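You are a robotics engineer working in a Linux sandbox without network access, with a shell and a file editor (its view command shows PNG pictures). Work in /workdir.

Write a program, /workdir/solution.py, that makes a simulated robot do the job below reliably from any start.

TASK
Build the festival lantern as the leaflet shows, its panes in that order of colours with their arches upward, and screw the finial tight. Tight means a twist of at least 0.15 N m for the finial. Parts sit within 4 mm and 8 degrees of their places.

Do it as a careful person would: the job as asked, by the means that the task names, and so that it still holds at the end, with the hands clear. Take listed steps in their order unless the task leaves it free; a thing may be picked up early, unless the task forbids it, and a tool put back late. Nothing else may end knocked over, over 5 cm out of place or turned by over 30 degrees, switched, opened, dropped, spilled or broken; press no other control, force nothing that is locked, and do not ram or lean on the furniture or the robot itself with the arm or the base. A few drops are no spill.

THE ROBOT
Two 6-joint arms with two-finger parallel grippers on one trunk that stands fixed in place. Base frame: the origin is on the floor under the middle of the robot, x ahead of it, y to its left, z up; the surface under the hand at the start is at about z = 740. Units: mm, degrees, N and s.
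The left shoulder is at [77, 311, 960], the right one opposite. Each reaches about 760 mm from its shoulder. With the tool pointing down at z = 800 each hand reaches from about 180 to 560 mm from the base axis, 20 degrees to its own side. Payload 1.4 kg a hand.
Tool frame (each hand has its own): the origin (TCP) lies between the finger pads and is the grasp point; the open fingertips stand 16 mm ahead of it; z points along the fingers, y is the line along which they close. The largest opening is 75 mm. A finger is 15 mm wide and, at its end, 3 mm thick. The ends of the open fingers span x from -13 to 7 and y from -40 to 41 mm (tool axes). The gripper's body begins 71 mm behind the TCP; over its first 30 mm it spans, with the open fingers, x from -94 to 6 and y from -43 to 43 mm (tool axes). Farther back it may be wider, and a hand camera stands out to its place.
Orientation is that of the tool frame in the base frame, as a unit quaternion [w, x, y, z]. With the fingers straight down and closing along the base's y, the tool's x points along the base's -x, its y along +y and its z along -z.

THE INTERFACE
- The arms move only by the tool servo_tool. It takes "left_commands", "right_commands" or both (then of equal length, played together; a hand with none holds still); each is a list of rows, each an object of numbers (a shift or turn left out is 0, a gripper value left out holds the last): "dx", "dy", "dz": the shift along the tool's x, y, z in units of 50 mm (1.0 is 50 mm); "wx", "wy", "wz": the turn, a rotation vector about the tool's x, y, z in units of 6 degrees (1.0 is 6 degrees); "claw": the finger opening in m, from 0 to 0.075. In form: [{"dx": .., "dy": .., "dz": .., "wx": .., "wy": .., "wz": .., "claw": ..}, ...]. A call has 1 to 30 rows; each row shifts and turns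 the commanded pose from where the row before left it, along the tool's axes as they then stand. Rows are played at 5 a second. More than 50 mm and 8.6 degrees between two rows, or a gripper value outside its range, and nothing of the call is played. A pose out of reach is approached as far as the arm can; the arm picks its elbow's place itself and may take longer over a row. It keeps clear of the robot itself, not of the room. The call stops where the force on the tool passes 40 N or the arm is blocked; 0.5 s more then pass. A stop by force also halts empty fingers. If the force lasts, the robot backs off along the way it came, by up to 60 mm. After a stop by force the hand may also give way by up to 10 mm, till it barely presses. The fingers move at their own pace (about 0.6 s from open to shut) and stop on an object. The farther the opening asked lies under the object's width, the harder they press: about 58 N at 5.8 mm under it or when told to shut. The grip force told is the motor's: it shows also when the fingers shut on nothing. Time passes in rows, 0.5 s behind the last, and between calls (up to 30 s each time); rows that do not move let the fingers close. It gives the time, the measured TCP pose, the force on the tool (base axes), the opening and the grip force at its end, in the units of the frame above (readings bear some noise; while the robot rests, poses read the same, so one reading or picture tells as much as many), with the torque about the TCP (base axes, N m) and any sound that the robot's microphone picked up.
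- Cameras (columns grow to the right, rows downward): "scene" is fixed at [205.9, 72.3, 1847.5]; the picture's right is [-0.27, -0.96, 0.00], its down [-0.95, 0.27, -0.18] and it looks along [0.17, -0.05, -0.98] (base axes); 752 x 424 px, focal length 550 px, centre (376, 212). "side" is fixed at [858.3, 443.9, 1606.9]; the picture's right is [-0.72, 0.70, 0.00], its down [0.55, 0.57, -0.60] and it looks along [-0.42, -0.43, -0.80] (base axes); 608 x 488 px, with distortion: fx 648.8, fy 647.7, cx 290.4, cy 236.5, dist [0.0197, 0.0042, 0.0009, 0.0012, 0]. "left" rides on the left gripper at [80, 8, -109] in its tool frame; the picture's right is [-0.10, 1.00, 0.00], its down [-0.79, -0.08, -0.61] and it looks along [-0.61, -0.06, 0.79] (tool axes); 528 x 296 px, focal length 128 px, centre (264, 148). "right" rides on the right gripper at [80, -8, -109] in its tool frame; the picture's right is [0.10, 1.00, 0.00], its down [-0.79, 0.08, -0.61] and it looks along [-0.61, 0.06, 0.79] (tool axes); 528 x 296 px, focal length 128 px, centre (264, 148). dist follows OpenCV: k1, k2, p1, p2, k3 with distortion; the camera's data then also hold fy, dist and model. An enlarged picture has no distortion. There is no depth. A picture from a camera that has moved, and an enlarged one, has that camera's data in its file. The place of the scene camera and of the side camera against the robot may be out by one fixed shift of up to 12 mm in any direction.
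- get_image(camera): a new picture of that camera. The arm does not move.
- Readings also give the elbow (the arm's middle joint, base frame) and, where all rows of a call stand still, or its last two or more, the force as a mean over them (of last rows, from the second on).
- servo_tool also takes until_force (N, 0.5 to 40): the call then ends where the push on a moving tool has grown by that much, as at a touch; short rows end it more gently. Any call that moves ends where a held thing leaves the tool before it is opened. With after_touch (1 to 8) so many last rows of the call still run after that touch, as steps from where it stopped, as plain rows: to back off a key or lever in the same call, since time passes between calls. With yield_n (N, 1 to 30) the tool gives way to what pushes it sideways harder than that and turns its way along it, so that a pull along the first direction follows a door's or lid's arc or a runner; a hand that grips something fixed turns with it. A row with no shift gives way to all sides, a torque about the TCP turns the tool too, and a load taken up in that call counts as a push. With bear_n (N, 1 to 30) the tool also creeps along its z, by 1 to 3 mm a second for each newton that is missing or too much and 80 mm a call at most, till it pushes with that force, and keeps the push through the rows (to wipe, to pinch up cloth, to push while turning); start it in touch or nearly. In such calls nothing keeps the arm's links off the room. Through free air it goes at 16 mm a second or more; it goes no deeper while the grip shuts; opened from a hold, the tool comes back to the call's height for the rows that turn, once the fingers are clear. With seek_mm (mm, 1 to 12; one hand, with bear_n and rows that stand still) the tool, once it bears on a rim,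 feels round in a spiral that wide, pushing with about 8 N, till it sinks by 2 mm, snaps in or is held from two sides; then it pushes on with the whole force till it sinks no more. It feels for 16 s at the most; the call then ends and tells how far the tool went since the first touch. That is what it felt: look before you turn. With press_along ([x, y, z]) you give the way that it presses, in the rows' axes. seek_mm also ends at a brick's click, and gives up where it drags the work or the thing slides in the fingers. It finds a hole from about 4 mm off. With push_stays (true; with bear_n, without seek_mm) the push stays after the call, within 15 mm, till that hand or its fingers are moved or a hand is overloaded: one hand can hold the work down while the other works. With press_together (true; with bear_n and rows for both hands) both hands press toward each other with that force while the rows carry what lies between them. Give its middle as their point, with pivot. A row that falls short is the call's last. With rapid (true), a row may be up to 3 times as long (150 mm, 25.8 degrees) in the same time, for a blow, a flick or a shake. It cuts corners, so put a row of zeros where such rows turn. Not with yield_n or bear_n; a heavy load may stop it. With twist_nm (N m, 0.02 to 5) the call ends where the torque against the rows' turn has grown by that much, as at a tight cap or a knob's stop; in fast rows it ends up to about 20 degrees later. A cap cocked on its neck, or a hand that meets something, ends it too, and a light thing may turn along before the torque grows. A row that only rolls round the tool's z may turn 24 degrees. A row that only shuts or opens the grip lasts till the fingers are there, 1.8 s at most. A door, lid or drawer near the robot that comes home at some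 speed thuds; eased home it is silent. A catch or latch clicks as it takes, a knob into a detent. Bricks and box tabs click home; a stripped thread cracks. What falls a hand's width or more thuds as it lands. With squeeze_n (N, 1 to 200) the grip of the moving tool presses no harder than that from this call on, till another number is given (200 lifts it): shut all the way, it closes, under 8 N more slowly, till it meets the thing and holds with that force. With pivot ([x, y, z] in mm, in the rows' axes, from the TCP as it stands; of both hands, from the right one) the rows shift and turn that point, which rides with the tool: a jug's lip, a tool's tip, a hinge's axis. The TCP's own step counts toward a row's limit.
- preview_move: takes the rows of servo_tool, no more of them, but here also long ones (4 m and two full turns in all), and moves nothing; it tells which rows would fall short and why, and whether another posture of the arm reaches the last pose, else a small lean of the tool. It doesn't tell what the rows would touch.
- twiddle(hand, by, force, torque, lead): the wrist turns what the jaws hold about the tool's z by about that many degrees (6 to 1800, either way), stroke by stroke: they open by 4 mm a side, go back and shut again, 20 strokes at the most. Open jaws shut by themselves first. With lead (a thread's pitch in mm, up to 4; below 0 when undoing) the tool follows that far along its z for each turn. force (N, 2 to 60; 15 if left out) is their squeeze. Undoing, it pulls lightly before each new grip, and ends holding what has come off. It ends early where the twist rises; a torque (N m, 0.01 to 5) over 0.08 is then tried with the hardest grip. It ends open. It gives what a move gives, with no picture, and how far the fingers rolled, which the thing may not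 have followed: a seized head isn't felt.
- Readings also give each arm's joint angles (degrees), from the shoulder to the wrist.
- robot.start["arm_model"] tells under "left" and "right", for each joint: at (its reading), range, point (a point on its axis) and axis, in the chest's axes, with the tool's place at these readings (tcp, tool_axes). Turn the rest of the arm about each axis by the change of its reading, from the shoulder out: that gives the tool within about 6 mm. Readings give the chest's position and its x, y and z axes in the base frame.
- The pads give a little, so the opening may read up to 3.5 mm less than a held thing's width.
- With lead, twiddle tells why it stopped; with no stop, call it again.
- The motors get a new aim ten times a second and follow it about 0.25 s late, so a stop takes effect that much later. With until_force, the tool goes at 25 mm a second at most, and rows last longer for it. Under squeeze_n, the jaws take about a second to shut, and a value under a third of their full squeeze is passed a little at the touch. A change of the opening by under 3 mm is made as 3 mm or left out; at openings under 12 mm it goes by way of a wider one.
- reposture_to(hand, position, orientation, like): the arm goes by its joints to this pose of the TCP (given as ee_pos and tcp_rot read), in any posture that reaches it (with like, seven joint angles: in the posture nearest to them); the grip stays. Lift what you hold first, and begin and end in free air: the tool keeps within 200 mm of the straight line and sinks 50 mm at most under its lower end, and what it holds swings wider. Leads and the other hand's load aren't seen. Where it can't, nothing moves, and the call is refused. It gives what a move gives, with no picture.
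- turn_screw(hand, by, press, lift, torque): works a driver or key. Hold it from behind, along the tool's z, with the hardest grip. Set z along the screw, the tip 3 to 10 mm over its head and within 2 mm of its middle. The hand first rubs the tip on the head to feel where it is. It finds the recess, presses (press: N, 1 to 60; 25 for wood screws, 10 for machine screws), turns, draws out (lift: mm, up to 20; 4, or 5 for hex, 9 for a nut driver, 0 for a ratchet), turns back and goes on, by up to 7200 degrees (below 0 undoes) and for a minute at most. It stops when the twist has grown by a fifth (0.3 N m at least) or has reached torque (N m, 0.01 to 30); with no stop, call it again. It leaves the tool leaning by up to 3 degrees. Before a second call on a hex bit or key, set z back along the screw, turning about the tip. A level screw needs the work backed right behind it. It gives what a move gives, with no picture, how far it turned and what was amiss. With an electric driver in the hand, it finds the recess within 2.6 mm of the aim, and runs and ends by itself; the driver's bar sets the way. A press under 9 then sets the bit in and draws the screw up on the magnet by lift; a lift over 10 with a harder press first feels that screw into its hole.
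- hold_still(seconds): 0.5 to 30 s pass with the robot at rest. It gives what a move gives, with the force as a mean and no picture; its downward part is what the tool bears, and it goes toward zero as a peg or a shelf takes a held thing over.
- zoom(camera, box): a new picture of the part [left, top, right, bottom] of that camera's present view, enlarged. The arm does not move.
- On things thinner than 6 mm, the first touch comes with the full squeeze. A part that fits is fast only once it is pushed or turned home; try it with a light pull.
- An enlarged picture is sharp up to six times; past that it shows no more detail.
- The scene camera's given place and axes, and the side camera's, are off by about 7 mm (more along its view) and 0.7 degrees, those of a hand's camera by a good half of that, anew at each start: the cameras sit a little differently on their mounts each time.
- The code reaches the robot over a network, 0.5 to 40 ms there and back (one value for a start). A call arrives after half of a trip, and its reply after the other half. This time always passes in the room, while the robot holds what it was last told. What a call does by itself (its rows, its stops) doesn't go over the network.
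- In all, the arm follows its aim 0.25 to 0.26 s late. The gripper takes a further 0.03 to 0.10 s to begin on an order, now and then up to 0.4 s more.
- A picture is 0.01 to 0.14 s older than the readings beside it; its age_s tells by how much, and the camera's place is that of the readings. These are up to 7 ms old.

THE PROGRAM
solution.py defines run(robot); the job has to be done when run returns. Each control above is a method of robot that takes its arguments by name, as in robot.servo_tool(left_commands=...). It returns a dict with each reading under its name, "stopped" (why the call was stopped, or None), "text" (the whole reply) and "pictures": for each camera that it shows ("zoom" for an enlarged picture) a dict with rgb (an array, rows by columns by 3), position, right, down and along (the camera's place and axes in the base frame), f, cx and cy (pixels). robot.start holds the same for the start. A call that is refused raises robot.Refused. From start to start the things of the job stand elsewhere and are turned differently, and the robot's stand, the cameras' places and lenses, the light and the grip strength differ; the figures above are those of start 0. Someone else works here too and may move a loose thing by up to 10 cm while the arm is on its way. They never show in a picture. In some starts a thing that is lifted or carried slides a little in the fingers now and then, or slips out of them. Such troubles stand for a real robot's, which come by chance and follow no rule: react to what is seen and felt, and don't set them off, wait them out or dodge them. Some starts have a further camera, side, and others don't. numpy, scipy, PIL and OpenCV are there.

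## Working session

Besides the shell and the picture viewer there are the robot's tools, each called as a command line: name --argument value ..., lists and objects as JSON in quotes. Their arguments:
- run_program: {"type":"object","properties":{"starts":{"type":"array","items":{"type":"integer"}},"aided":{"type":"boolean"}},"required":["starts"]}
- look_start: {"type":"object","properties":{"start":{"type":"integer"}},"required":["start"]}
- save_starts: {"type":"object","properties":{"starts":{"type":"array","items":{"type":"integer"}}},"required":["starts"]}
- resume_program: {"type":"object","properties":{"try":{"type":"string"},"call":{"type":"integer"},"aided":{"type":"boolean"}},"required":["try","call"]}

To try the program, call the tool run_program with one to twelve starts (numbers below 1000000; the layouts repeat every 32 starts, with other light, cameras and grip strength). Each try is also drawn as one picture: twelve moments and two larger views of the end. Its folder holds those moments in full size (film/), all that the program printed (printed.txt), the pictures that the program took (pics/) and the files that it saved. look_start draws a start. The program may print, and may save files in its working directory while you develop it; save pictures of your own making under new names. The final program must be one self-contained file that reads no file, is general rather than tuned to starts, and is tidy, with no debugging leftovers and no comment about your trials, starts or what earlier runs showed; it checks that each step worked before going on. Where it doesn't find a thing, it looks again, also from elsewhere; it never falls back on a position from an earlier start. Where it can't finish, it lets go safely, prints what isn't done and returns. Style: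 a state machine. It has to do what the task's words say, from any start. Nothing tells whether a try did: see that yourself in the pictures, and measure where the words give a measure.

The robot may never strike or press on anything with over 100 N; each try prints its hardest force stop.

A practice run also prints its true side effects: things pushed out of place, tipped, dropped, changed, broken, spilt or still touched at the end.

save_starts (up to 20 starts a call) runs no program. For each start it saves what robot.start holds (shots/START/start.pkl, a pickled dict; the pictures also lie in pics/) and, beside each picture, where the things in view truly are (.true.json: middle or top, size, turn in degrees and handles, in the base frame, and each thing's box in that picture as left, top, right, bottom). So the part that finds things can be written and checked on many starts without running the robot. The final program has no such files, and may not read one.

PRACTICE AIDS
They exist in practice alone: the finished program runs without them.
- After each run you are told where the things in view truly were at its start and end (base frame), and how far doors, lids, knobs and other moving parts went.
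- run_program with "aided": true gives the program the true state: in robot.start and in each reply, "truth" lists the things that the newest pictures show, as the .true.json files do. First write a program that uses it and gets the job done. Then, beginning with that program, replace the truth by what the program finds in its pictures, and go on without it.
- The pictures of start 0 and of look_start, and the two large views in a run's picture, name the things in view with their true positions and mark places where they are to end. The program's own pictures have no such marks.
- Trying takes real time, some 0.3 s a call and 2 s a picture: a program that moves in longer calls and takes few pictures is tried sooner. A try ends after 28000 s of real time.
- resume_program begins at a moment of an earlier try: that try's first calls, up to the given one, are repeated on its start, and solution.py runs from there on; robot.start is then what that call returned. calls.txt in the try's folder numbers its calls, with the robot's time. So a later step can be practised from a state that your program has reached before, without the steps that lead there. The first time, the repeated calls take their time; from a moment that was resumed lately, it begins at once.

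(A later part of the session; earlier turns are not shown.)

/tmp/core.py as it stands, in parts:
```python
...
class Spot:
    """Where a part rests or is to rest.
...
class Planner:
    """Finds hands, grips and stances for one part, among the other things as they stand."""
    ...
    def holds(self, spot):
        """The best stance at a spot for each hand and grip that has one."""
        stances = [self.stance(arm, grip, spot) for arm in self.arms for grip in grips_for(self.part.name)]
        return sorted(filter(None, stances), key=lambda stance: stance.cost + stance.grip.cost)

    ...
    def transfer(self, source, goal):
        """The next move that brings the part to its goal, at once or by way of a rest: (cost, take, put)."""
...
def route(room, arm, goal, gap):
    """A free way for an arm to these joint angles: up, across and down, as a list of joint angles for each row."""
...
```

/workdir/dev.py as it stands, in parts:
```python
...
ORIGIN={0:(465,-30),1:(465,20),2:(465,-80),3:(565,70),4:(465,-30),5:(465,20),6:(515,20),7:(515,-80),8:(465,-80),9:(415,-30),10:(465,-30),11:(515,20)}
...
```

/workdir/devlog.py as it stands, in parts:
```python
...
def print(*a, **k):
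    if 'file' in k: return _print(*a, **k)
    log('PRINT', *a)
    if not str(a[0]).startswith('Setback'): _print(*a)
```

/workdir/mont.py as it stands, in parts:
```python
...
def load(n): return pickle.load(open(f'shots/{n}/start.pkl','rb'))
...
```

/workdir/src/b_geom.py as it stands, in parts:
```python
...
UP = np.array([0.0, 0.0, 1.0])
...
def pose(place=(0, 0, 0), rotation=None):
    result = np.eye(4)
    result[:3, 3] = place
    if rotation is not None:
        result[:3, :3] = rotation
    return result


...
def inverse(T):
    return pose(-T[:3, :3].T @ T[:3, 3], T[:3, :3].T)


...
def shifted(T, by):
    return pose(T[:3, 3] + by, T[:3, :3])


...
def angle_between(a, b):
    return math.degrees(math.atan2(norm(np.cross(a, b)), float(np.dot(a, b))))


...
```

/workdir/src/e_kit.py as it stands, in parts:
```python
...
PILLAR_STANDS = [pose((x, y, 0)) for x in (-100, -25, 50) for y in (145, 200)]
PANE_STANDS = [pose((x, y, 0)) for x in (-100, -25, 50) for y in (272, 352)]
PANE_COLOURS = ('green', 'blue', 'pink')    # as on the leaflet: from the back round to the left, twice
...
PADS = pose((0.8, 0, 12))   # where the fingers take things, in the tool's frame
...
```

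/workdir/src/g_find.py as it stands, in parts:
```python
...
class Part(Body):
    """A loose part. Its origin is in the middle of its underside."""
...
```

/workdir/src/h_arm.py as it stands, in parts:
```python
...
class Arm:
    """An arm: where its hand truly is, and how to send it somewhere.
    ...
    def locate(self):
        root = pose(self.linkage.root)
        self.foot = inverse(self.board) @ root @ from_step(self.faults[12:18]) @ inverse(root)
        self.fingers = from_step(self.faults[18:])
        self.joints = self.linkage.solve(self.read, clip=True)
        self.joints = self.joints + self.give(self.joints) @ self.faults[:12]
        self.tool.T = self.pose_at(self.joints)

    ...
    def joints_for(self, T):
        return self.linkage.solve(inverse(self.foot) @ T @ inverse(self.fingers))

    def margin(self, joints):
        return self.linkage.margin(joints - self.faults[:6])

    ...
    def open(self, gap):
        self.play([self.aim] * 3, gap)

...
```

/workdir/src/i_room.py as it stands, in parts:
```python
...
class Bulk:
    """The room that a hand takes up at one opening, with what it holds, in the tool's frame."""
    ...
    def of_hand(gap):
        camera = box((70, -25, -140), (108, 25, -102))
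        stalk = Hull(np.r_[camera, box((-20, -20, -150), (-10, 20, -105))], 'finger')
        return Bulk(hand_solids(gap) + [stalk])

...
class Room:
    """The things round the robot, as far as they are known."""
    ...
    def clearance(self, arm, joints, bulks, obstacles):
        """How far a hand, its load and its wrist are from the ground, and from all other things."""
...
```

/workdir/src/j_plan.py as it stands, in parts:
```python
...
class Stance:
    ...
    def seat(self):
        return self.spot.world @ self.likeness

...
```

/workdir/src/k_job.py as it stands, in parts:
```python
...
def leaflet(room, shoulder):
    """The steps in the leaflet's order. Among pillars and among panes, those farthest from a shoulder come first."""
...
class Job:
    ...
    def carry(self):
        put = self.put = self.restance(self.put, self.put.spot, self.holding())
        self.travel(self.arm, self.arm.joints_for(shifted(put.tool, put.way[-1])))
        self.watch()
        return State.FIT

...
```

```bash
cd /workdir; cat devlog.py build.sh st.py ed.py dev.py | cut -c1-220; cat src/b2_colours.py | cut -c1-160 | head -60; ls; ls runs | tail -12
```

```text
# ---- development logging
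import time as _time, pickle as _pickle, traceback as _tb, os as _os
import builtins as _bi; _print = _bi.print
np.set_printoptions(precision=2, suppress=True, linewidth=220)
_LOG = open('log.txt', 'w'); _N = [0, 0.0, 0]; _TRUTH = [None]; _JOB = [None]; _OBS = []
def log(*a):
    print(f'[{_N[0]:4d} {_N[1]:6.1f}]', *a, file=_LOG, flush=True)
class _Robot:
    def __init__(s, r): s.r = r; s.start = r.start; s.Refused = r.Refused
    def __getattr__(s, n):
        def f(**k):
            r = getattr(s.r, n)(**k); _N[0] += 1; _N[1] = r.get('time_s', _N[1])
            if r.get('truth'): _TRUTH[0] = r['truth']
            if r.get('stopped'): log('   STOPPED', r['stopped'])
            t = r.get('text', '')
            for l in t.split('\n'):
                if any(w in l.lower() for w in ('sound', 'click', 'thud', 'crack', 'heard', 'micro')): log('   TEXT', l[:200])
            if n == 'servo_tool' and set(k) - {'left_commands', 'right_commands', 'squeeze_n'} or n in ('twiddle',): log('   REPLY', [l[:200] for l in t.split('\n') if not l.startswith(('left_', 'right_', 'chest', 'time_
            return r
        return f
def _overlay(view, scene, match):
    im = view.rgb[:, :, ::-1].copy()
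    for e in match.edges:
        if e.view is view:
            for p, w, m in zip(view.project(carry(e.body.world, e.local)), e.weight, e.misses()):
                q = np.round(p).astype(int)
                if 0 <= q[0] < im.shape[1] and 0 <= q[1] < im.shape[0]: im[q[1], q[0]] = (0, 255, 0) if w > .3 and abs(m) < 1.5 else (0, 0, 255)
    return im
def _pdesc(p):
    T = p.world; s = f'{p.name} {T[:3, 3]} ax{np.degrees(T[:2, 2])}'
    if p.parent: s += f' inhand {to_step(p.T @ _JOB[0].take.grip.T)}' if False else ''
    t = _TRUTH[0]
    if t and _JOB[0].O is not None:
        t = t['things'] if isinstance(t, dict) else t
        c = carry(T, (p.skin.min(0) + p.skin.max(0)) / 2); k = 'pane' if p.name in PANE_COLOURS else p.name
        t = [x for x in t if k in x['name'].split()[-1]]
        if t:
            x = min(t, key=lambda x: norm(x['centre'] - _JOB[0].O - c)); s += f' | est-true {c - (x["centre"] - _JOB[0].O)} tilt {x["tilt"]}'
    return s
_observe = Job.observe
def _obs(self, arm, focus, radius, parts=None, *a, **k):
    T0 = arm.tool.T.copy(); P0 = {p: p.T.copy() for p in parts or {}}; t = _time.process_time()
    views, m = _observe(self, arm, focus, radius, parts, *a, **k); _N[2] += 1
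    log(f' obs{_N[2]} {arm.side[0]} tcp {arm.tool.T[:3, 3]} d {to_step(inverse(T0) @ arm.tool.T)} sup {m.support()[0]:.0f}/{m.support()[1]:.2f} {_time.process_time() - t:.1f}s')
    for p in P0: log(f'      {_pdesc(p)} moved {to_step(inverse(P0[p]) @ p.T)} sup {m.support(p)[0]:.0f}/{m.support(p)[1]:.2f}')
    cv2.imwrite(f'o{_N[2]:03d}.jpg', np.hstack([_overlay(v, None, m) for v in views]), [1, 90, cv2.IMWRITE_JPEG_SAMPLING_FACTOR, cv2.IMWRITE_JPEG_SAMPLING_FACTOR_444])
    _OBS.append(dict(n=_N[2], call=_N[0], side=arm.side, tool=arm.tool.T, read=arm.read, gap=arm.gap, mount=arm.eye.body.T, bal=views[0].balance, free=[self.room.parts.index(p) for p in P0 if p in self.room.parts],
                     parts=[(p.name, p.world, p.steady, p.parent is not None) for p in self.room.parts], cams=[(v.f, v.centre) for v in views], truth=_TRUTH[0]))
    return views, m
Job.observe = _obs
_play = Arm.play
def _pl(self, readings, claw=None, **o):
    r = _play(self, readings, claw, **o); e = self.foot[:3, :3] @ (self.read[:3, 3] - readings[-1][:3, 3])
    log(f'   play {self.side[0]} n{len(readings)} claw {claw} {o or ""} tcp {self.tool.T[:3, 3]} err {e} {apart(self.read, readings[-1])[1]:.2f} F {self.force} M {self.torque} gap {self.gap}')
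    return r
Arm.play = _pl
def _sdesc(s):
    if s is None: return 'None'
    T = s.tool; q = s.arm.joints_for(T); return f'{s.arm.side[0]} at {s.seat[:3, 3].round()} tilt{angle_between(T[:3, 2], -UP):.0f} w{s.grip.width} c{s.cost:.1f} q{q.round()}'
import io as _io, zlib as _zlib, base64 as _b64
View.__getstate__ = lambda s: {k: v for k, v in s.__dict__.items() if k not in ('rgb', 'smooth')}
Part.__getstate__ = lambda s: {k: v for k, v in s.__dict__.items() if k not in ('skin', 'solids')}
def _pset(s, d): Part.__init__(s, d['name']); s.__dict__.update(d)
Part.__setstate__ = _pset
class _P(_pickle.Pickler):
    def persistent_id(s, o):
        if isinstance(o, _Robot): return 'ROBOT'
        if isinstance(o, type) and globals().get(o.__name__) is o: return o.__name__
def _save(job, f, name):
    b = _io.BytesIO(); _P(b).dump((job, name, _N[:])); open(f, 'wb').write(_zlib.compress(b.getvalue()))
def _load(data, robot):
    u = type('U', (_pickle.Unpickler,), dict(persistent_load=lambda s, p: robot if p == 'ROBOT' else globals()[p]))(_io.BytesIO(_zlib.decompress(data)))
    return u.load()
def _wrap(name):
    f = getattr(Job, name)
    def g(self, *a):
        log('STATE', name, self.step.name if self.step else '', *a)
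        if name in ('choose', 'screw', 'recover', 'fit', 'fetch', 'inspect') and self.steps: _save(self, f'ck{_N[0]:04d}_{name}.pkl', name)
        try: r = f(self, *a)
        except Setback as e: log('SETBACK', name, e); raise
        if name == 'survey': log(self.arms[0].board[:3, 3], [(p.name, p.T[:3, 3].round().tolist()) for p in self.room.parts[6:]])
        if name == 'plan' and r is State.FETCH: log('   take', _sdesc(self.take), '| put', _sdesc(self.put))
        return r
    setattr(Job, name, g)
for _n in [s.name.lower() for s in State] + ['recover']:
    if hasattr(Job, _n): _wrap(_n)
def run(robot):
    if '_CK' in globals():
        job, name, n = _load(_b64.b64decode(_CK), _Robot(robot)); _JOB[0] = job; _N[:] = n; first = State[name.upper()]
        new = Job.__new__(Job)
        for a in job.arms:
            st = a.stopped; a.note(robot.start) if a.side + '_ee_pos' in robot.start else None
    else:
        job = _JOB[0] = Job(_Robot(robot)); job.O = None; t = robot.start.get('truth'); first = State.SURVEY
        if t:
            t = t['things'] if isinstance(t, dict) else t
            p = np.array([x['centre'] for x in t if 'pillar' in x['name']]); job.O = np.array([p[:, 0].min() + 100, p[:, 1].max() - 200, 749])
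    try: experiment(job) if 'experiment' in globals() else job.run(first)
    except Exception: log(_tb.format_exc()); print(_tb.format_exc()[-300:])
    log('END cpu', _time.process_time()); _pickle.dump(_OBS, open('obs.pkl', 'wb'))
def print(*a, **k):
    if 'file' in k: return _print(*a, **k)
    log('PRINT', *a)
    if not str(a[0]).startswith('Setback'): _print(*a)
#!/bin/bash
# build.sh [extra files | checkpoint.pkl]: dev build ; build.sh final : final build
cd /workdir
if [ "$1" = final ]; then cat $(ls src/*.py | LC_ALL=C sort) > solution.py; else
cat $(ls src/*.py | LC_ALL=C sort) devlog.py > solution.py
for f in "$@"; do case $f in *.pkl) echo "_CK = '$(base64 -w0 $f)'" >> solution.py;; *) cat $f >> solution.py;; esac; done
fi
python3 -m py_compile solution.py && wc -l solution.py
# st.py RUN [start]: one line per step with setbacks
import sys,re,glob
for d in sorted(glob.glob(f'/workdir/runs/{sys.argv[1]}_*'+(sys.argv[2] if len(sys.argv)>2 else '')),key=lambda d:(len(d),d)):
    try: L=open(d+'/log.txt').read().split('\n')
    except Exception: continue
    out=[]; 
    for i,l in enumerate(L):
        c=l[1:5].strip()
        if 'STATE choose' in l: 
            m=l.split('choose')[1].strip(); out.append(m[:3]) if m else None
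        elif 'SETBACK' in l: out.append(f'<{c} '+l.split('SETBACK ')[1].replace('the ','')[:70]+'>')
        elif 'STATE give_up' in l: out.append('GIVEUP')
        elif 'Traceback' in l: out.append('CRASH '+' / '.join(x.strip() for x in L[i:] if x and not x.startswith('['))[-260:])
        elif 'TEXT' in l: out.append(f'({c} '+l.split('TEXT ')[1][:20]+')')
        elif 'STATE screw' in l: out.append('SCREW')
    print(d.split('/')[-1],L[-2][:13],' '.join(out)[:int(sys.argv[3]) if len(sys.argv)>3 else 1100])
def sub(f,a,b,n=1):
    f='/workdir/'+f if '/' in f or f=='devlog.py' else '/workdir/src/'+f
    s=open(f).read(); assert a in s,(f,a); open(f,'w').write(s.replace(a,b,n))
def cut(f,a,b,new):
    f='/workdir/'+f if '/' in f or f=='devlog.py' else '/workdir/src/'+f
    s=open(f).read(); i=s.index(a); j=s.index(b,i) if b else len(s); open(f,'w').write(s[:i]+new+s[j:])
import os, pickle, json, glob, sys, time
_src=''.join(open(f).read() for f in sorted(glob.glob('/workdir/src/*.py')))
open('/tmp/core.py','w').write(_src)
exec(compile(_src,'/tmp/core.py','exec'))
np.set_printoptions(precision=2, suppress=True, linewidth=200)
ORIGIN={0:(465,-30),1:(465,20),2:(465,-80),3:(565,70),4:(465,-30),5:(465,20),6:(515,20),7:(515,-80),8:(465,-80),9:(415,-30),10:(465,-30),11:(515,20)}
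def origin(n): return np.array([*ORIGIN[n%32],749.])
def q2R(q): return Rotation.from_quat([q[1],q[2],q[3],q[0]]).as_matrix()
def loadpic(f):
    c=json.load(open(f[:-4]+'.json')); c['rgb']=cv2.imread(f)[:,:,::-1].copy(); return c
def cam_pose(c):
    u,_,v=np.linalg.svd(np.array([c['right'],c['down'],c['along']],float).T); return pose(c['position'],u@v)
def overlay(view,scene,scale=2,match=None,spacing=3,only=None):
    im=cv2.resize(view.rgb[:,:,::-1],None,fx=scale,fy=scale,interpolation=cv2.INTER_CUBIC)
    eye=view.camera.world[:3,3]
    for b in only or scene:
        if not b.solids: continue
        loc,d=view.outline(b,spacing); P=carry(b.world,loc); px=view.project(P); i=np.flatnonzero(view.inside(px))
        if not len(i): continue
        al=unit(view.project(P[i]+.01*d[i]@b.world[:3,:3].T)-px[i]); n=al[:,::-1]*[1,-1]
        dep,_,_=view.cast(scene,np.r_[px[i]-.004*n,px[i]+.004*n]); ok=np.abs(dep.reshape(2,-1).min(0)-np.linalg.norm(P[i]-eye,axis=1))<1.2
        for p in px[i][ok]:
            q=np.round((p+.5)*scale-.5).astype(int); im[q[1]:q[1]+1,q[0]:q[0]+1]=(0,255,0)
    if match:
        for e in match.edges:
            if e.view is view:
                for p,w,m in zip(e.found,e.weight,e.misses()):
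                    if w>.3 and abs(m)>1.5: cv2.circle(im,tuple(np.round((p+.5)*scale-.5).astype(int)),1,(0,0,255),-1)
    return im
def sheet(ims,nc,out):
    H=max(i.shape[0] for i in ims); W=max(i.shape[1] for i in ims)
    ims=[cv2.copyMakeBorder(i,0,H-i.shape[0],0,W-i.shape[1],0) for i in ims]
    while len(ims)%nc: ims.append(ims[0]*0)
    cv2.imwrite(out,np.vstack([np.hstack(ims[i:i+nc]) for i in range(0,len(ims),nc)]))
def stocked():
    s=fixtures()+[Body('pillar',SOLIDS['pillar'],T.copy()) for T in PILLAR_STANDS]
    return s+[Body(c,SOLIDS[c],T.copy()) for c,T in zip(['pink','blue','blue','green','green','pink'],PANE_STANDS)]

# ---------------------------------------------------------------------------- colours

# Each material has two typical looks, relative to the blue mat in the same picture:
# (share, mean, deviations, correlations) of the logarithms of red / green, blue / green and green.
COLOURS = {
    'other': [(0.50, (0.160, -0.200, -0.60), (0.150, 0.150, 0.60), (-0.60, 0.00, 0.00)),
              (0.50, (0.150, -0.200, 0.45), (0.070, 0.090, 0.35), (-0.60, 0.00, 0.00))],
    'mat': [(0.11, (0.004, -0.011, -0.61), (0.022, 0.024, 0.18), (-0.21, -0.11, 0.12)),
            (0.89, (-0.000, 0.001, -0.02), (0.018, 0.019, 0.13), (-0.24, -0.08, 0.07))],
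    'table': [(0.04, (0.253, -0.346, -0.51), (0.032, 0.054, 0.23), (-0.77, 0.01, 0.02)),
              (0.96, (0.250, -0.341, 0.22), (0.021, 0.025, 0.17), (-0.46, -0.56, 0.36))],
    'board': [(0.60, (0.290, -0.400, -1.00), (0.040, 0.060, 0.30), (-0.30, 0.00, 0.00)),
              (0.40, (0.280, -0.380, -0.30), (0.040, 0.060, 0.30), (-0.30, 0.00, 0.00))],
    'wood': [(0.54, (0.520, -0.418, -0.48), (0.054, 0.063, 0.21), (-0.78, 0.46, -0.21)),
             (0.46, (0.442, -0.326, -0.26), (0.077, 0.063, 0.21), (-0.90, -0.62, 0.54))],
    'wood side': [(0.74, (0.554, -0.344, -1.16), (0.055, 0.082, 0.23), (-0.63, -0.07, -0.24)),
                  (0.26, (0.395, -0.165, -1.01), (0.103, 0.072, 0.30), (-0.76, -0.48, 0.13))],
    'bore': [(0.60, (0.540, -0.320, -2.10), (0.160, 0.150, 0.40), (-0.50, 0.30, -0.40)),
             (0.40, (0.550, -0.450, -1.40), (0.140, 0.250, 0.35), (-0.50, 0.00, 0.00))],
    'brass': [(0.84, (0.355, -0.907, 0.16), (0.046, 0.088, 0.25), (-0.82, -0.76, 0.62)),
              (0.16, (0.059, -0.282, 0.85), (0.041, 0.191, 0.11), (-0.59, -0.08, 0.09))],
    'brass side': [(0.18, (0.841, -1.171, -1.51), (0.163, 0.263, 0.36), (0.54, -0.76, -0.84)),
                   (0.82, (0.696, -1.190, -0.86), (0.115, 0.201, 0.29), (-0.76, -0.64, 0.44))],
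    'gilt': [(0.24, (0.408, -0.813, -0.51), (0.175, 0.174, 0.21), (-0.60, -0.21, 0.05)),
             (0.76, (0.359, -0.862, -0.10), (0.069, 0.181, 0.32), (-0.80, -0.65, 0.44))],
    'frame': [(0.06, (0.183, -0.413, -0.21), (0.449, 0.273, 0.44), (0.53, -0.41, 0.04)),
              (0.94, (0.316, -0.687, 0.00), (0.035, 0.097, 0.18), (-0.55, -0.41, 0.17))],
    'flame': [(0.52, (0.479, -0.949, -0.17), (0.018, 0.048, 0.21), (-0.23, -0.18, 0.02)),
              (0.48, (0.416, -0.835, 0.23), (0.045, 0.146, 0.26), (-0.67, -0.11, -0.52))],
    'stand': [(0.56, (0.293, -0.363, -0.95), (0.036, 0.054, 0.21), (-0.61, -0.16, 0.09)),
              (0.44, (0.279, -0.347, -0.61), (0.054, 0.078, 0.34), (-0.89, -0.29, 0.24))],
    'finger': [(0.92, (0.159, -0.178, -0.79), (0.032, 0.044, 0.19), (-0.55, -0.09, -0.11)),
               (0.08, (0.141, -0.183, 0.13), (0.084, 0.115, 0.34), (-0.97, 0.02, -0.07))],
    'wax': [(0.29, (0.210, -0.342, -0.11), (0.020, 0.027, 0.24), (-0.38, -0.19, 0.17)),
            (0.71, (0.183, -0.310, 0.55), (0.019, 0.026, 0.23), (-0.48, -0.57, 0.65))],
    'bead': [(0.30, (0.146, -0.193, 0.21), (0.027, 0.044, 0.26), (-0.73, -0.04, -0.10)),
             (0.70, (0.126, -0.181, 0.70), (0.022, 0.021, 0.13), (-0.40, -0.36, 0.14))],
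    'red': [(0.69, (1.286, -0.098, -0.77), (0.143, 0.052, 0.19), (0.68, -0.72, -0.46)),
            (0.31, (0.901, -0.145, -0.56), (0.246, 0.054, 0.45), (0.11, -0.83, 0.11))],
    'pink': [(0.43, (0.608, 0.074, -0.39), (0.117, 0.071, 0.19), (0.76, -0.42, -0.31)),
             (0.57, (0.669, -0.000, -0.34), (0.108, 0.088, 0.21), (0.73, -0.73, -0.50))],
    'blue': [(0.29, (-0.161, 0.447, -0.79), (0.139, 0.112, 0.18), (-0.87, 0.22, -0.24)),
             (0.71, (0.028, 0.194, -0.44), (0.085, 0.128, 0.26), (-0.80, 0.39, -0.61))],
    'green': [(0.33, (-0.545, -0.625, -0.46), (0.298, 0.103, 0.13), (0.36, 0.14, 0.30)),
              (0.67, (-0.166, -0.448, -0.28), (0.148, 0.114, 0.21), (0.03, 0.59, 0.17))],
}
USUAL_MAT = np.array([-0.05, 0.085, 4.65])
MATERIAL = {name: number for number, name in enumerate(COLOURS)}
LOOK_SHARE, LOOK_MEAN, LOOK_DEVIATION, LOOK_CORRELATION = (
    np.array([[look[k] for look in looks] for looks in COLOURS.values()]) for k in range(4))
LOOK_SPREAD = LOOK_DEVIATION[..., None] * np.linalg.cholesky(
    np.insert(LOOK_CORRELATION, 0, 1.0, -1)[..., [[0, 1, 2], [1, 0, 3], [2, 3, 0]]])
LOOK_WHITEN = np.linalg.inv(LOOK_SPREAD)
LOOK_PEAK = np.log(LOOK_SHARE * np.linalg.det(LOOK_WHITEN)) + 2.0


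def colour_of(rgb):
    """Two colour ratios and the brightness, all as logarithms."""
    logs = np.log(np.asarray(rgb, np.float32) + 6.0)
G.json
LP.pkl
__pycache__
a016.py
a016b.py
a017.py
a_fine.py
build.sh
bundle.py
c006.pkl
c006.py
cams.pkl
col_006.pkl
crop.py
dev.py
devlog.py
e1.py
e2.py
e3.py
e4.py
ed.py
errm.py
explib.py
fing.py
fingfit.py
fitlog.py
kin.py
kitfit.py
learn.py
matc.py
mont.py
pairs.py
pics
pix.py
plot.py
r0.py
rect.py
runs
s006.pkl
shots
solution.py
src
st.py
start0
t_find.py
t_plan.py
table.txt
tile.py
v
x1.py
x2.py
016_start2
016_start7
016_start9
017_start9
018_start0
018_start1
018_start6
018_start7
018_start9
019_start1
019_start6
019_start9
```

```bash
cd /workdir
cat t_plan.py | cut -c1-200; sed -n 60,100p src/b2_colours.py; grep -n "take\b\|take " runs/019_start1/log.txt | tail -8 | cut -c1-220; ls runs/019_start1/ck* | tail -20 | tr '\n' ' '; ls runs/019_start6/ck* | tail -20 | tr '\n' ' '
```

```text
from dev import *
class Fake:
    def __init__(s,n): s.start=pickle.load(open(f'/workdir/shots/{n}/start.pkl','rb'))
def world(o,loose=()):
    r=Fake(0); arms=[Arm(r,s) for s in('left','right')]; B=pose([*o,749])
    for a in arms: a.board=B; a.locate()
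    room=Room(B); room.parts=[Part('pillar',T.copy()) for T in PILLAR_STANDS]+[Part(c,T.copy()) for c,T in zip(['pink','blue','blue','green','green','pink'],PANE_STANDS)]+[Part(n,T) for n,T in loose]
    return room,arms
def goals(arms):
    root=carry(arms[0].foot,arms[0].linkage.root); far=lambda g:-norm((g[1].T[:3,3]-root)[:2])
    G=[('holder',Spot(pose((0,0,16)),4.4)),('candle',Spot(pose((0,0,19)),13))]
    G+=sorted([('pillar',Spot(pose(polar(66,a,16)),12)) for a in range(30,360,60)],key=far)
    G+=sorted([(PANE_COLOURS[a//60%3],Spot(spun(a,polar(SLOT_RADIUS,a,16)),12,[[15*UP,polar(s*18,a,20)] for s in(1,-1)],True)) for a in range(0,360,60)],key=far)
    return G+[('ring',Spot(pose((0,0,106)),16)),('dome',Spot(pose((0,0,111)),7)),('bead',Spot(pose((0,0,179)),22)),('finial',Spot(pose((0,0,193.3)),8))]
def desc(s):
    T=s.tool; q=s.arm.joints_for(T); return f'{s.arm.side[0]} t{angle_between(T[:3,2],-UP):.0f} c{s.cost:.1f} m{s.arm.margin(q):.0f}'
def one(a):
    o,loose=a; room,arms=world(o,loose); out=[f'== {o}']; done=[]
    for name,goal in goals(arms):
        t=time.time()
        for leg in range(3):
            opts=[]
            for p in sorted([p for p in room.parts if p.name==name and p not in done],key=lambda p:p.T[0,3]+.1*p.T[1,3])[:2]:
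                opts.append((*Planner(room,arms,p).transfer(Spot(p.T,12 if name in PANE_COLOURS+('pillar',) else 0),goal),p))
            cost,take,put,p=min(opts,key=lambda x:x[0])
            if not take: out.append(f'{name} {goal.T[:2,3]} NONE {p.T[:3,3]} {p.T[:3,2]}'); break
            arm=take.arm; rr=''
            try:
                arm.joints=arm.joints_for(shifted(take.tool,take.way[-1])); arm.load=p; p.parent=arm.tool; p.T=inverse(take.grip.T)
                rr=len(route(room,arm,arm.joints_for(shifted(put.tool,put.way[-1])),take.grip.width))
            except Setback as e: rr='NO ROUTE'
            arm.load=None; p.parent=None; p.T=put.seat
            out.append(f'{name} {put.seat[:2,3].round()} {cost:.1f} w{take.grip.width} | {desc(take)} | {desc(put)} rows {rr} {time.time()-t:.1f}s'+('' if put.spot is goal else ' REST'))
            if put.spot is goal: break
        p.T=goal.T; done.append(p)
    return '\n'.join(out)
if __name__=='__main__':
    from multiprocessing import Pool
    S=pickle.load(open('s006.pkl','rb'))
    print('\n'.join(Pool(2).map(one,[(ORIGIN[n%32],S[n][2]) for n in map(int,sys.argv[1:])])))
    logs = np.log(np.asarray(rgb, np.float32) + 6.0)
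    return np.stack([logs[..., 0] - logs[..., 1], logs[..., 2] - logs[..., 1], logs[..., 1]], -1)


def mat_colour(rgb):
    """The colour of the blue mat in a picture, which serves as its white balance; None if too little shows."""
    colour = colour_of(cv2.blur(rgb, (5, 5))[::3, ::3]).reshape(-1, 3)
    blue = colour[:, 1] - colour[:, 0]
    colour = colour[(blue > -0.02) & (blue < 0.42) & (colour[:, 1] > 0.0) & (np.abs(colour[:, 2] - 4.55) < 0.55)]
    if len(colour) < 300:
        return None
    return np.median(colour[colour[:, 2] >= np.median(colour[:, 2])], 0)


def likelihood(colour, material):
    """How well colours (relative to the mat's) suit materials, as a logarithm; 0 is no better than chance."""
    off = np.einsum('...ij,...j->...i', LOOK_WHITEN[material], colour[..., None, :] - LOOK_MEAN[material])
    return np.maximum((LOOK_PEAK[material] - 3.5 * np.log1p((off ** 2).sum(-1) / 4.0)).max(-1), 0.0)


def vote(colour, material, other):
    """From 1, where a colour speaks for a material, to -1, where it speaks for the other."""
    return np.tanh((likelihood(colour, material) - likelihood(colour, other)) / 2)


def distinct_pairs():
    """Which two materials differ enough for the edge between them to show."""
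    numbers = np.arange(len(COLOURS))
    typical = LOOK_MEAN[:, :, None] + 1.5 * np.r_[np.eye(3), -np.eye(3)] @ LOOK_SPREAD.swapaxes(-1, -2)
    votes = vote(typical[:, None], numbers[:, None, None, None], numbers[:, None, None])
    clarity = (votes.mean(-1) * LOOK_SHARE[:, None]).sum(-1)
    return clarity + clarity.T > 1.5


DISTINCT = distinct_pairs()
DISTINCT[MATERIAL['table'], MATERIAL['other']] = DISTINCT[MATERIAL['other'], MATERIAL['table']] = False   # it ends anywhere
59:[  57   52.6]    take r at [-213. -324.   -4.] tilt14 w38 c0.7 q[  2.  22. 132.  40.  90.   1.] | put r at [-0.  0. 24.] tilt30 w38 c5.4 q[ 54.  60.  63.  54. 120. -97.]
117:[ 108  100.9]    take r at [-100.  145.    0.] tilt40 w14.4 c0.8 q[58. 42. 88. 10. 88. -2.] | put r at [ 57. -33.  16.] tilt40 w14.4 c0.7 q[33. 38. 92. 10. 91.  2.]
165:[ 148  137.8]    take l at [-100.  200.    0.] tilt30 w14.4 c0.9 q[ 16.   3. 141.   6.  92.   5.] | put l at [  1. -66.  16.] tilt30 w14.4 c1.0 q[40. 44. 77. 29. 90.  1.]
230:[ 207  189.1]    take l at [-25. 145.   0.] tilt30 w14.4 c0.6 q[ 22.  21. 118.  12. 100.  19.] | put l at [58. 33. 16.] tilt30 w14.4 c0.9 q[28. 42. 80. 27. 88. -2.]
291:[ 261  227.8]    take l at [-25. 200.   0.] tilt20 w14.4 c0.6 q[ 12.  24. 111.  25.  94.  11.] | put l at [-56. -33.  16.] tilt20 w14.4 c0.9 q[42. 38. 84. 37. 90.  2.]
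358:[ 325  272.3]    take l at [ 50. 145.   0.] tilt30 w14.4 c0.8 q[18. 34. 98. 19. 99. 16.] | put l at [ 0. 66. 16.] tilt30 w14.4 c0.6 q[ 27.  29. 102.  19.  88.  -2.]
415:[ 379  313.7]    take l at [ 50. 200.   0.] tilt20 w14.4 c0.8 q[10. 39. 87. 34. 93. 10.] | put l at [-57.  33.  16.] tilt20 w14.4 c0.7 q[35. 30. 98. 32. 91.  5.]
466:[ 423  349.9]    take l at [ 50. 352.   0.] tilt45 w4 c3.8 q[  3.  49.  72.  62. 135.  95.] | put l at [ 29. -50.  16.] tilt45 w4 c7.0 q[ 47.  59.  49.  59. 133.  72.]
runs/019_start1/ck0423_choose.pkl runs/019_start1/ck0423_fetch.pkl runs/019_start1/ck0438_recover.pkl runs/019_start1/ck0442_fit.pkl runs/019_start1/ck0449_recover.pkl runs/019_start1/ck0454_fit.pkl runs/019_start1/ck0461_recover.pkl runs/019_start1/ck0466_fit.pkl runs/019_start1/ck0476_recover.pkl runs/019_start1/ck0481_fit.pkl runs/019_start1/ck0488_recover.pkl runs/019_start1/ck0493_fit.pkl runs/019_start1/ck0500_recover.pkl runs/019_start1/ck0505_fit.pkl runs/019_start1/ck0521_recover.pkl runs/019_start1/ck0526_fit.pkl runs/019_start1/ck0539_recover.pkl runs/019_start1/ck0544_fit.pkl runs/019_start1/ck0557_recover.pkl runs/019_start1/ck0562_fit.pkl runs/019_start6/ck0465_recover.pkl runs/019_start6/ck0467_fetch.pkl runs/019_start6/ck0489_fit.pkl runs/019_start6/ck0566_choose.pkl runs/019_start6/ck0566_fetch.pkl runs/019_start6/ck0585_fit.pkl runs/019_start6/ck0592_recover.pkl runs/019_start6/ck0597_fit.pkl runs/019_start6/ck0622_recover.pkl runs/019_start6/ck0627_fit.pkl runs/019_start6/ck0640_recover.pkl runs/019_start6/ck0645_fit.pkl runs/019_start6/ck0658_recover.pkl runs/019_start6/ck0663_fit.pkl runs/019_start6/ck0691_recover.pkl runs/019_start6/ck0696_fit.pkl runs/019_start6/ck0700_recover.pkl runs/019_start6/ck0704_recover.pkl runs/019_start6/ck0708_recover.pkl runs/019_start6/ck0712_recover.pkl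 
```

```bash
cd /workdir; cat > t_plan.py <<'E'
from dev import *
class Fake:
    def __init__(s,n): s.start=pickle.load(open(f'/workdir/shots/{n}/start.pkl','rb'))
def world(o,loose=()):
    r=Fake(0); arms=[Arm(r,s) for s in('left','right')]; B=pose([*o,749])
    for a in arms: a.board=B; a.locate()
    room=Room(B); room.parts=[Part('pillar',T.copy()) for T in PILLAR_STANDS]+[Part(c,T.copy()) for c,T in zip(['pink','blue','blue','green','green','pink'],PANE_STANDS)]+[Part(n,T) for n,T in loose]
    return room,arms
def desc(s,pl):
    T=s.tool; q=s.arm.joints_for(T); q2=s.arm.joints_for(shifted(T,s.short*UP)); c=pl.room.clearance(s.arm,q2,[Bulk.of_hand(round(s.opening))],pl.obstacles)
    return f'{s.arm.side[0]} t{angle_between(T[:3,2],-UP):.0f} c{s.cost:.1f} m{s.arm.margin(q2):.0f} clr{c[0]:.1f},{c[1]:.1f}'
FIRST=int(os.environ.get('FIRST',8))
def one(a):
    o,loose=a; room,arms=world(o,loose); out=[f'== {o}']; done=[]
    for k,step in enumerate(leaflet(room,carry(arms[0].foot,arms[0].linkage.root))):
        t=time.time(); name,goal=step.name,step.spot
        ps=sorted([p for p in room.parts if p.name==name and p not in done],key=lambda p:p.T[0,3]+.1*p.T[1,3])[:2]; p=ps[0]
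        for leg in range(3 if k>=FIRST else 0):
            opts=[]
            for p in ps:
                pl=Planner(room,arms,p); opts.append((*pl.transfer(pl.holds(Spot(p.T,12 if name in PANE_COLOURS+('pillar',) else 0)),goal),p,pl))
            cost,take,put,p,pl=min(opts,key=lambda x:x[0]); ps=[p]
            if not take: out.append(f'{name} {goal.world[:2,3]} NONE {p.T[:3,3]} {p.T[:3,2]}'); break
            arm=take.arm; rr=''
            try:
                arm.joints=arm.joints_for(shifted(take.tool,take.way[-1])); arm.load=p; p.parent=arm.tool; p.T=inverse(take.grip.T)
                rr=len(route(room,arm,arm.joints_for(shifted(put.tool,put.way[-1])),take.grip.width))
            except Setback as e: rr='NO ROUTE'
            arm.load=None; p.parent=None; p.T=put.seat
            out.append(f'{name} {put.seat[:2,3].round()} {cost:.1f} w{take.grip.width} g{carry(take.grip.T,PADS[:3,3]).round()} | {desc(take,pl)} | {desc(put,pl)} rows {rr} {time.time()-t:.0f}s'+('' if put.spot is goal else ' REST'))
            if put.spot is goal: break
        p.T=goal.world; done.append(p)
    return '\n'.join(out)
if __name__=='__main__':
    from multiprocessing import Pool
    S=pickle.load(open('s006.pkl','rb'))
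    print('\n'.join(Pool(2).map(one,[(ORIGIN[n%32],S[n][2]) for n in map(int,sys.argv[1:])])))
E
time python3 t_plan.py 33 35 38 39 2>&1 | cut -c1-150 | head -70
```

```text
== (465, 20)
pink [ 29. -50.] 12.1 w4 g[ 0.  0. 78.] | l t45 c3.7 m24 clr25.0,25.0 | l t45 c7.4 m14 clr25.0,4.4 rows 33 1s
green [57.  0.] 8.5 w4 g[ 0.  0. 78.] | l t35 c2.7 m29 clr25.0,25.0 | l t35 c5.2 m17 clr25.0,6.0 rows 48 1s
blue [-29. -49.] 3.9 w4 g[ 0.  0. 78.] | l t20 c1.8 m39 clr25.0,25.0 | l t20 c2.0 m27 clr25.0,13.2 rows 35 1s
blue [29. 50.] 4.4 w4 g[ 0.  0. 78.] | l t20 c2.4 m26 clr25.0,25.0 | l t20 c1.8 m30 clr25.0,13.2 rows 25 1s
green [-57.   0.] 5.2 w4 g[ 0.  0. 78.] | l t20 c2.9 m25 clr25.0,25.0 | l t20 c2.1 m37 clr25.0,13.1 rows 31 1s
pink [-29.  50.] 4.9 w4 g[ 0.  0. 78.] | l t15 c2.2 m29 clr25.0,25.0 | l t15 c2.6 m34 clr25.0,11.6 rows 31 1s
ring [0. 0.] 2.6 w25.2 g[58. -1.  9.] | r t30 c0.8 m52 clr3.0,20.0 | r t30 c1.3 m36 clr25.0,17.2 rows 17 1s
dome [0. 0.] 2.2 w17.6 g[ 0.  0. 63.] | r t36 c0.6 m52 clr25.0,25.0 | r t35 c1.0 m34 clr25.0,25.0 rows 22 0s
bead [0. 0.] 4.1 w25.2 g[-0.  0.  9.] | r t33 c1.0 m30 clr2.4,25.0 | r t35 c2.5 m33 clr25.0,11.4 rows 19 1s
finial [0. 0.] 6.7 w25.5 g[-0.  0.  8.] | r t42 c3.3 m23 clr4.1,25.0 | r t50 c2.2 m47 clr25.0,9.1 rows 25 1s
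== (565, 70)
green [57.16  0.  ] NONE [-25. 352.   0.] [0. 0. 1.]
pink [ 28.58 -49.5 ] NONE [-100.  272.    0.] [0. 0. 1.]
blue [29. 50.] 5.6 w4 g[ 0.  0. 78.] | l t30 c2.1 m40 clr25.0,25.0 | l t30 c3.1 m22 clr25.0,8.3 rows 37 1s
blue [-29. -49.] 6.9 w4 g[ 0.  0. 78.] | l t25 c3.4 m21 clr25.0,25.0 | l t25 c3.1 m18 clr25.0,10.4 rows 37 1s
pink [-100.  272.] 32.2 w47 g[ 1.  0. 88.] | l t45 c0.9 m39 clr25.0,23.3 | l t45 c0.8 m41 clr25.0,25.0 rows 9 0s REST
pink [-29.  50.] 5.5 w4 g[ 0.  0. 78.] | l t20 c2.2 m31 clr25.0,25.0 | l t20 c3.1 m19 clr25.0,13.2 rows 23 1s
green [-100.  272.] 32.4 w47 g[ 2.  0. 88.] | l t35 c1.0 m32 clr25.0,25.0 | l t35 c0.6 m53 clr25.0,25.0 rows 9 1s REST
green [-57.   0.] 6.0 w4 g[ 0.  0. 78.] | l t20 c2.2 m31 clr25.0,25.0 | l t20 c3.6 m18 clr25.0,13.1 rows 44 1s
ring [0. 0.] 4.0 w25.2 g[58. -1.  9.] | r t45 c0.9 m50 clr2.0,24.1 | r t45 c2.0 m24 clr25.0,15.6 rows 19 1s
dome [0. 0.] 3.7 w17.6 g[ 0.  0. 63.] | r t48 c0.9 m34 clr25.0,25.0 | r t50 c1.5 m23 clr25.0,25.0 rows 24 0s
bead [0. 0.] 4.4 w25.2 g[-0.  0.  9.] | l t53 c1.0 m30 clr1.0,25.0 | l t50 c2.2 m41 clr25.0,11.7 rows 21 1s
finial [0. 0.] NONE [ 173.05 -325.09    5.64] [-0.98 -0.07 -0.16]
== (515, 20)
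pink [ 28.58 -49.5 ] NONE [-100.  272.    0.] [0. 0. 1.]
green [57.16  0.  ] NONE [-25. 352.   0.] [0. 0. 1.]
blue [-29. -49.] 5.0 w4 g[ 0.  0. 78.] | l t25 c2.1 m35 clr25.0,25.0 | l t25 c2.6 m23 clr25.0,10.4 rows 35 1s
blue [29. 50.] 5.6 w4 g[ 0.  0. 78.] | l t25 c2.8 m24 clr25.0,25.0 | l t25 c2.5 m24 clr25.0,10.4 rows 25 1s
green [-57.   0.] 15.1 w4 g[ 0.  0. 78.] | l t10 c10.7 m10 clr25.0,25.0 | l t10 c4.3 m16 clr25.0,8.7 rows 31 0s
pink [-29.  50.] 10.5 w4 g[ 0.  0. 78.] | l t30 c6.7 m11 clr25.0,25.0 | l t30 c3.4 m32 clr25.0,8.2 rows 25 1s
ring [0. 0.] 2.9 w25.2 g[58. -1.  9.] | r t35 c0.7 m50 clr2.2,25.0 | r t35 c1.5 m31 clr25.0,17.2 rows 16 1s
dome [0. 0.] 2.6 w17.6 g[ 0.  0. 63.] | r t43 c0.7 m45 clr25.0,25.0 | r t45 c0.9 m36 clr25.0,25.0 rows 24 0s
bead [0. 0.] 8.6 w25.2 g[-0.  0.  9.] | l t25 c3.9 m13 clr1.1,10.0 | l t30 c4.3 m20 clr25.0,11.7 rows 21 1s
finial [0. 0.] 5.7 w25.5 g[-0.  0.  8.] | r t22 c1.4 m42 clr3.3,22.8 | r t70 c1.9 m56 clr25.0,10.1 rows 28 1s
== (515, -80)
pink [ 29. -50.] 6.8 w4 g[ 0.  0. 78.] | r t45 c2.2 m21 clr25.0,25.0 | r t45 c3.7 m52 clr25.0,4.3 rows 31 1s
green [-100.  272.] 32.2 w4 g[ 0.  0. 78.] | l t0 c2.1 m30 clr25.0,25.0 | l t0 c1.5 m37 clr25.0,25.0 rows 13 1s REST
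green [57.  0.] 16.6 w4 g[ 0.  0. 78.] | r t45 c2.2 m21 clr25.0,25.0 | r t45 c13.4 m8 clr25.0,5.0 rows 30 2s
blue [-29. -49.] 7.7 w4 g[ 0.  0. 78.] | l t40 c2.7 m33 clr25.0,25.0 | l t40 c4.2 m22 clr25.0,5.1 rows 33 1s
blue [29. 50.] 7.7 w4 g[ 0.  0. 78.] | l t35 c3.4 m21 clr25.0,25.0 | l t35 c3.7 m22 clr25.0,6.0 rows 29 1s
green [-57.   0.] 10.4 w4 g[ 0.  0. 78.] | l t35 c5.4 m12 clr25.0,25.0 | l t35 c4.3 m22 clr25.0,6.0 rows 31 1s
pink [-29.  50.] 26.8 w4 g[ 0.  0. 78.] | l t15 c10.8 m9 clr25.0,25.0 | l t15 c15.9 m9 clr25.0,2.3 rows 55 1s
ring [0. 0.] 2.4 w25.2 g[58.  1.  9.] | r t30 c0.7 m58 clr2.3,25.0 | r t30 c1.3 m38 clr25.0,17.2 rows 18 1s
dome [0. 0.] 2.6 w17.6 g[ 0.  0. 63.] | r t46 c0.9 m34 clr25.0,25.0 | r t45 c0.7 m47 clr25.0,25.0 rows 24 0s
bead [0. 0.] 4.3 w25.2 g[-0.  0.  9.] | l t53 c0.6 m49 clr0.5,25.0 | l t50 c2.4 m32 clr25.0,11.0 rows 17 1s
finial [0. 0.] NONE [ 130.98 -246.75    4.41] [ 0.84  0.55 -0.06]
real	0m17.766s
user	0m32.294s
sys	0m0.209s
```

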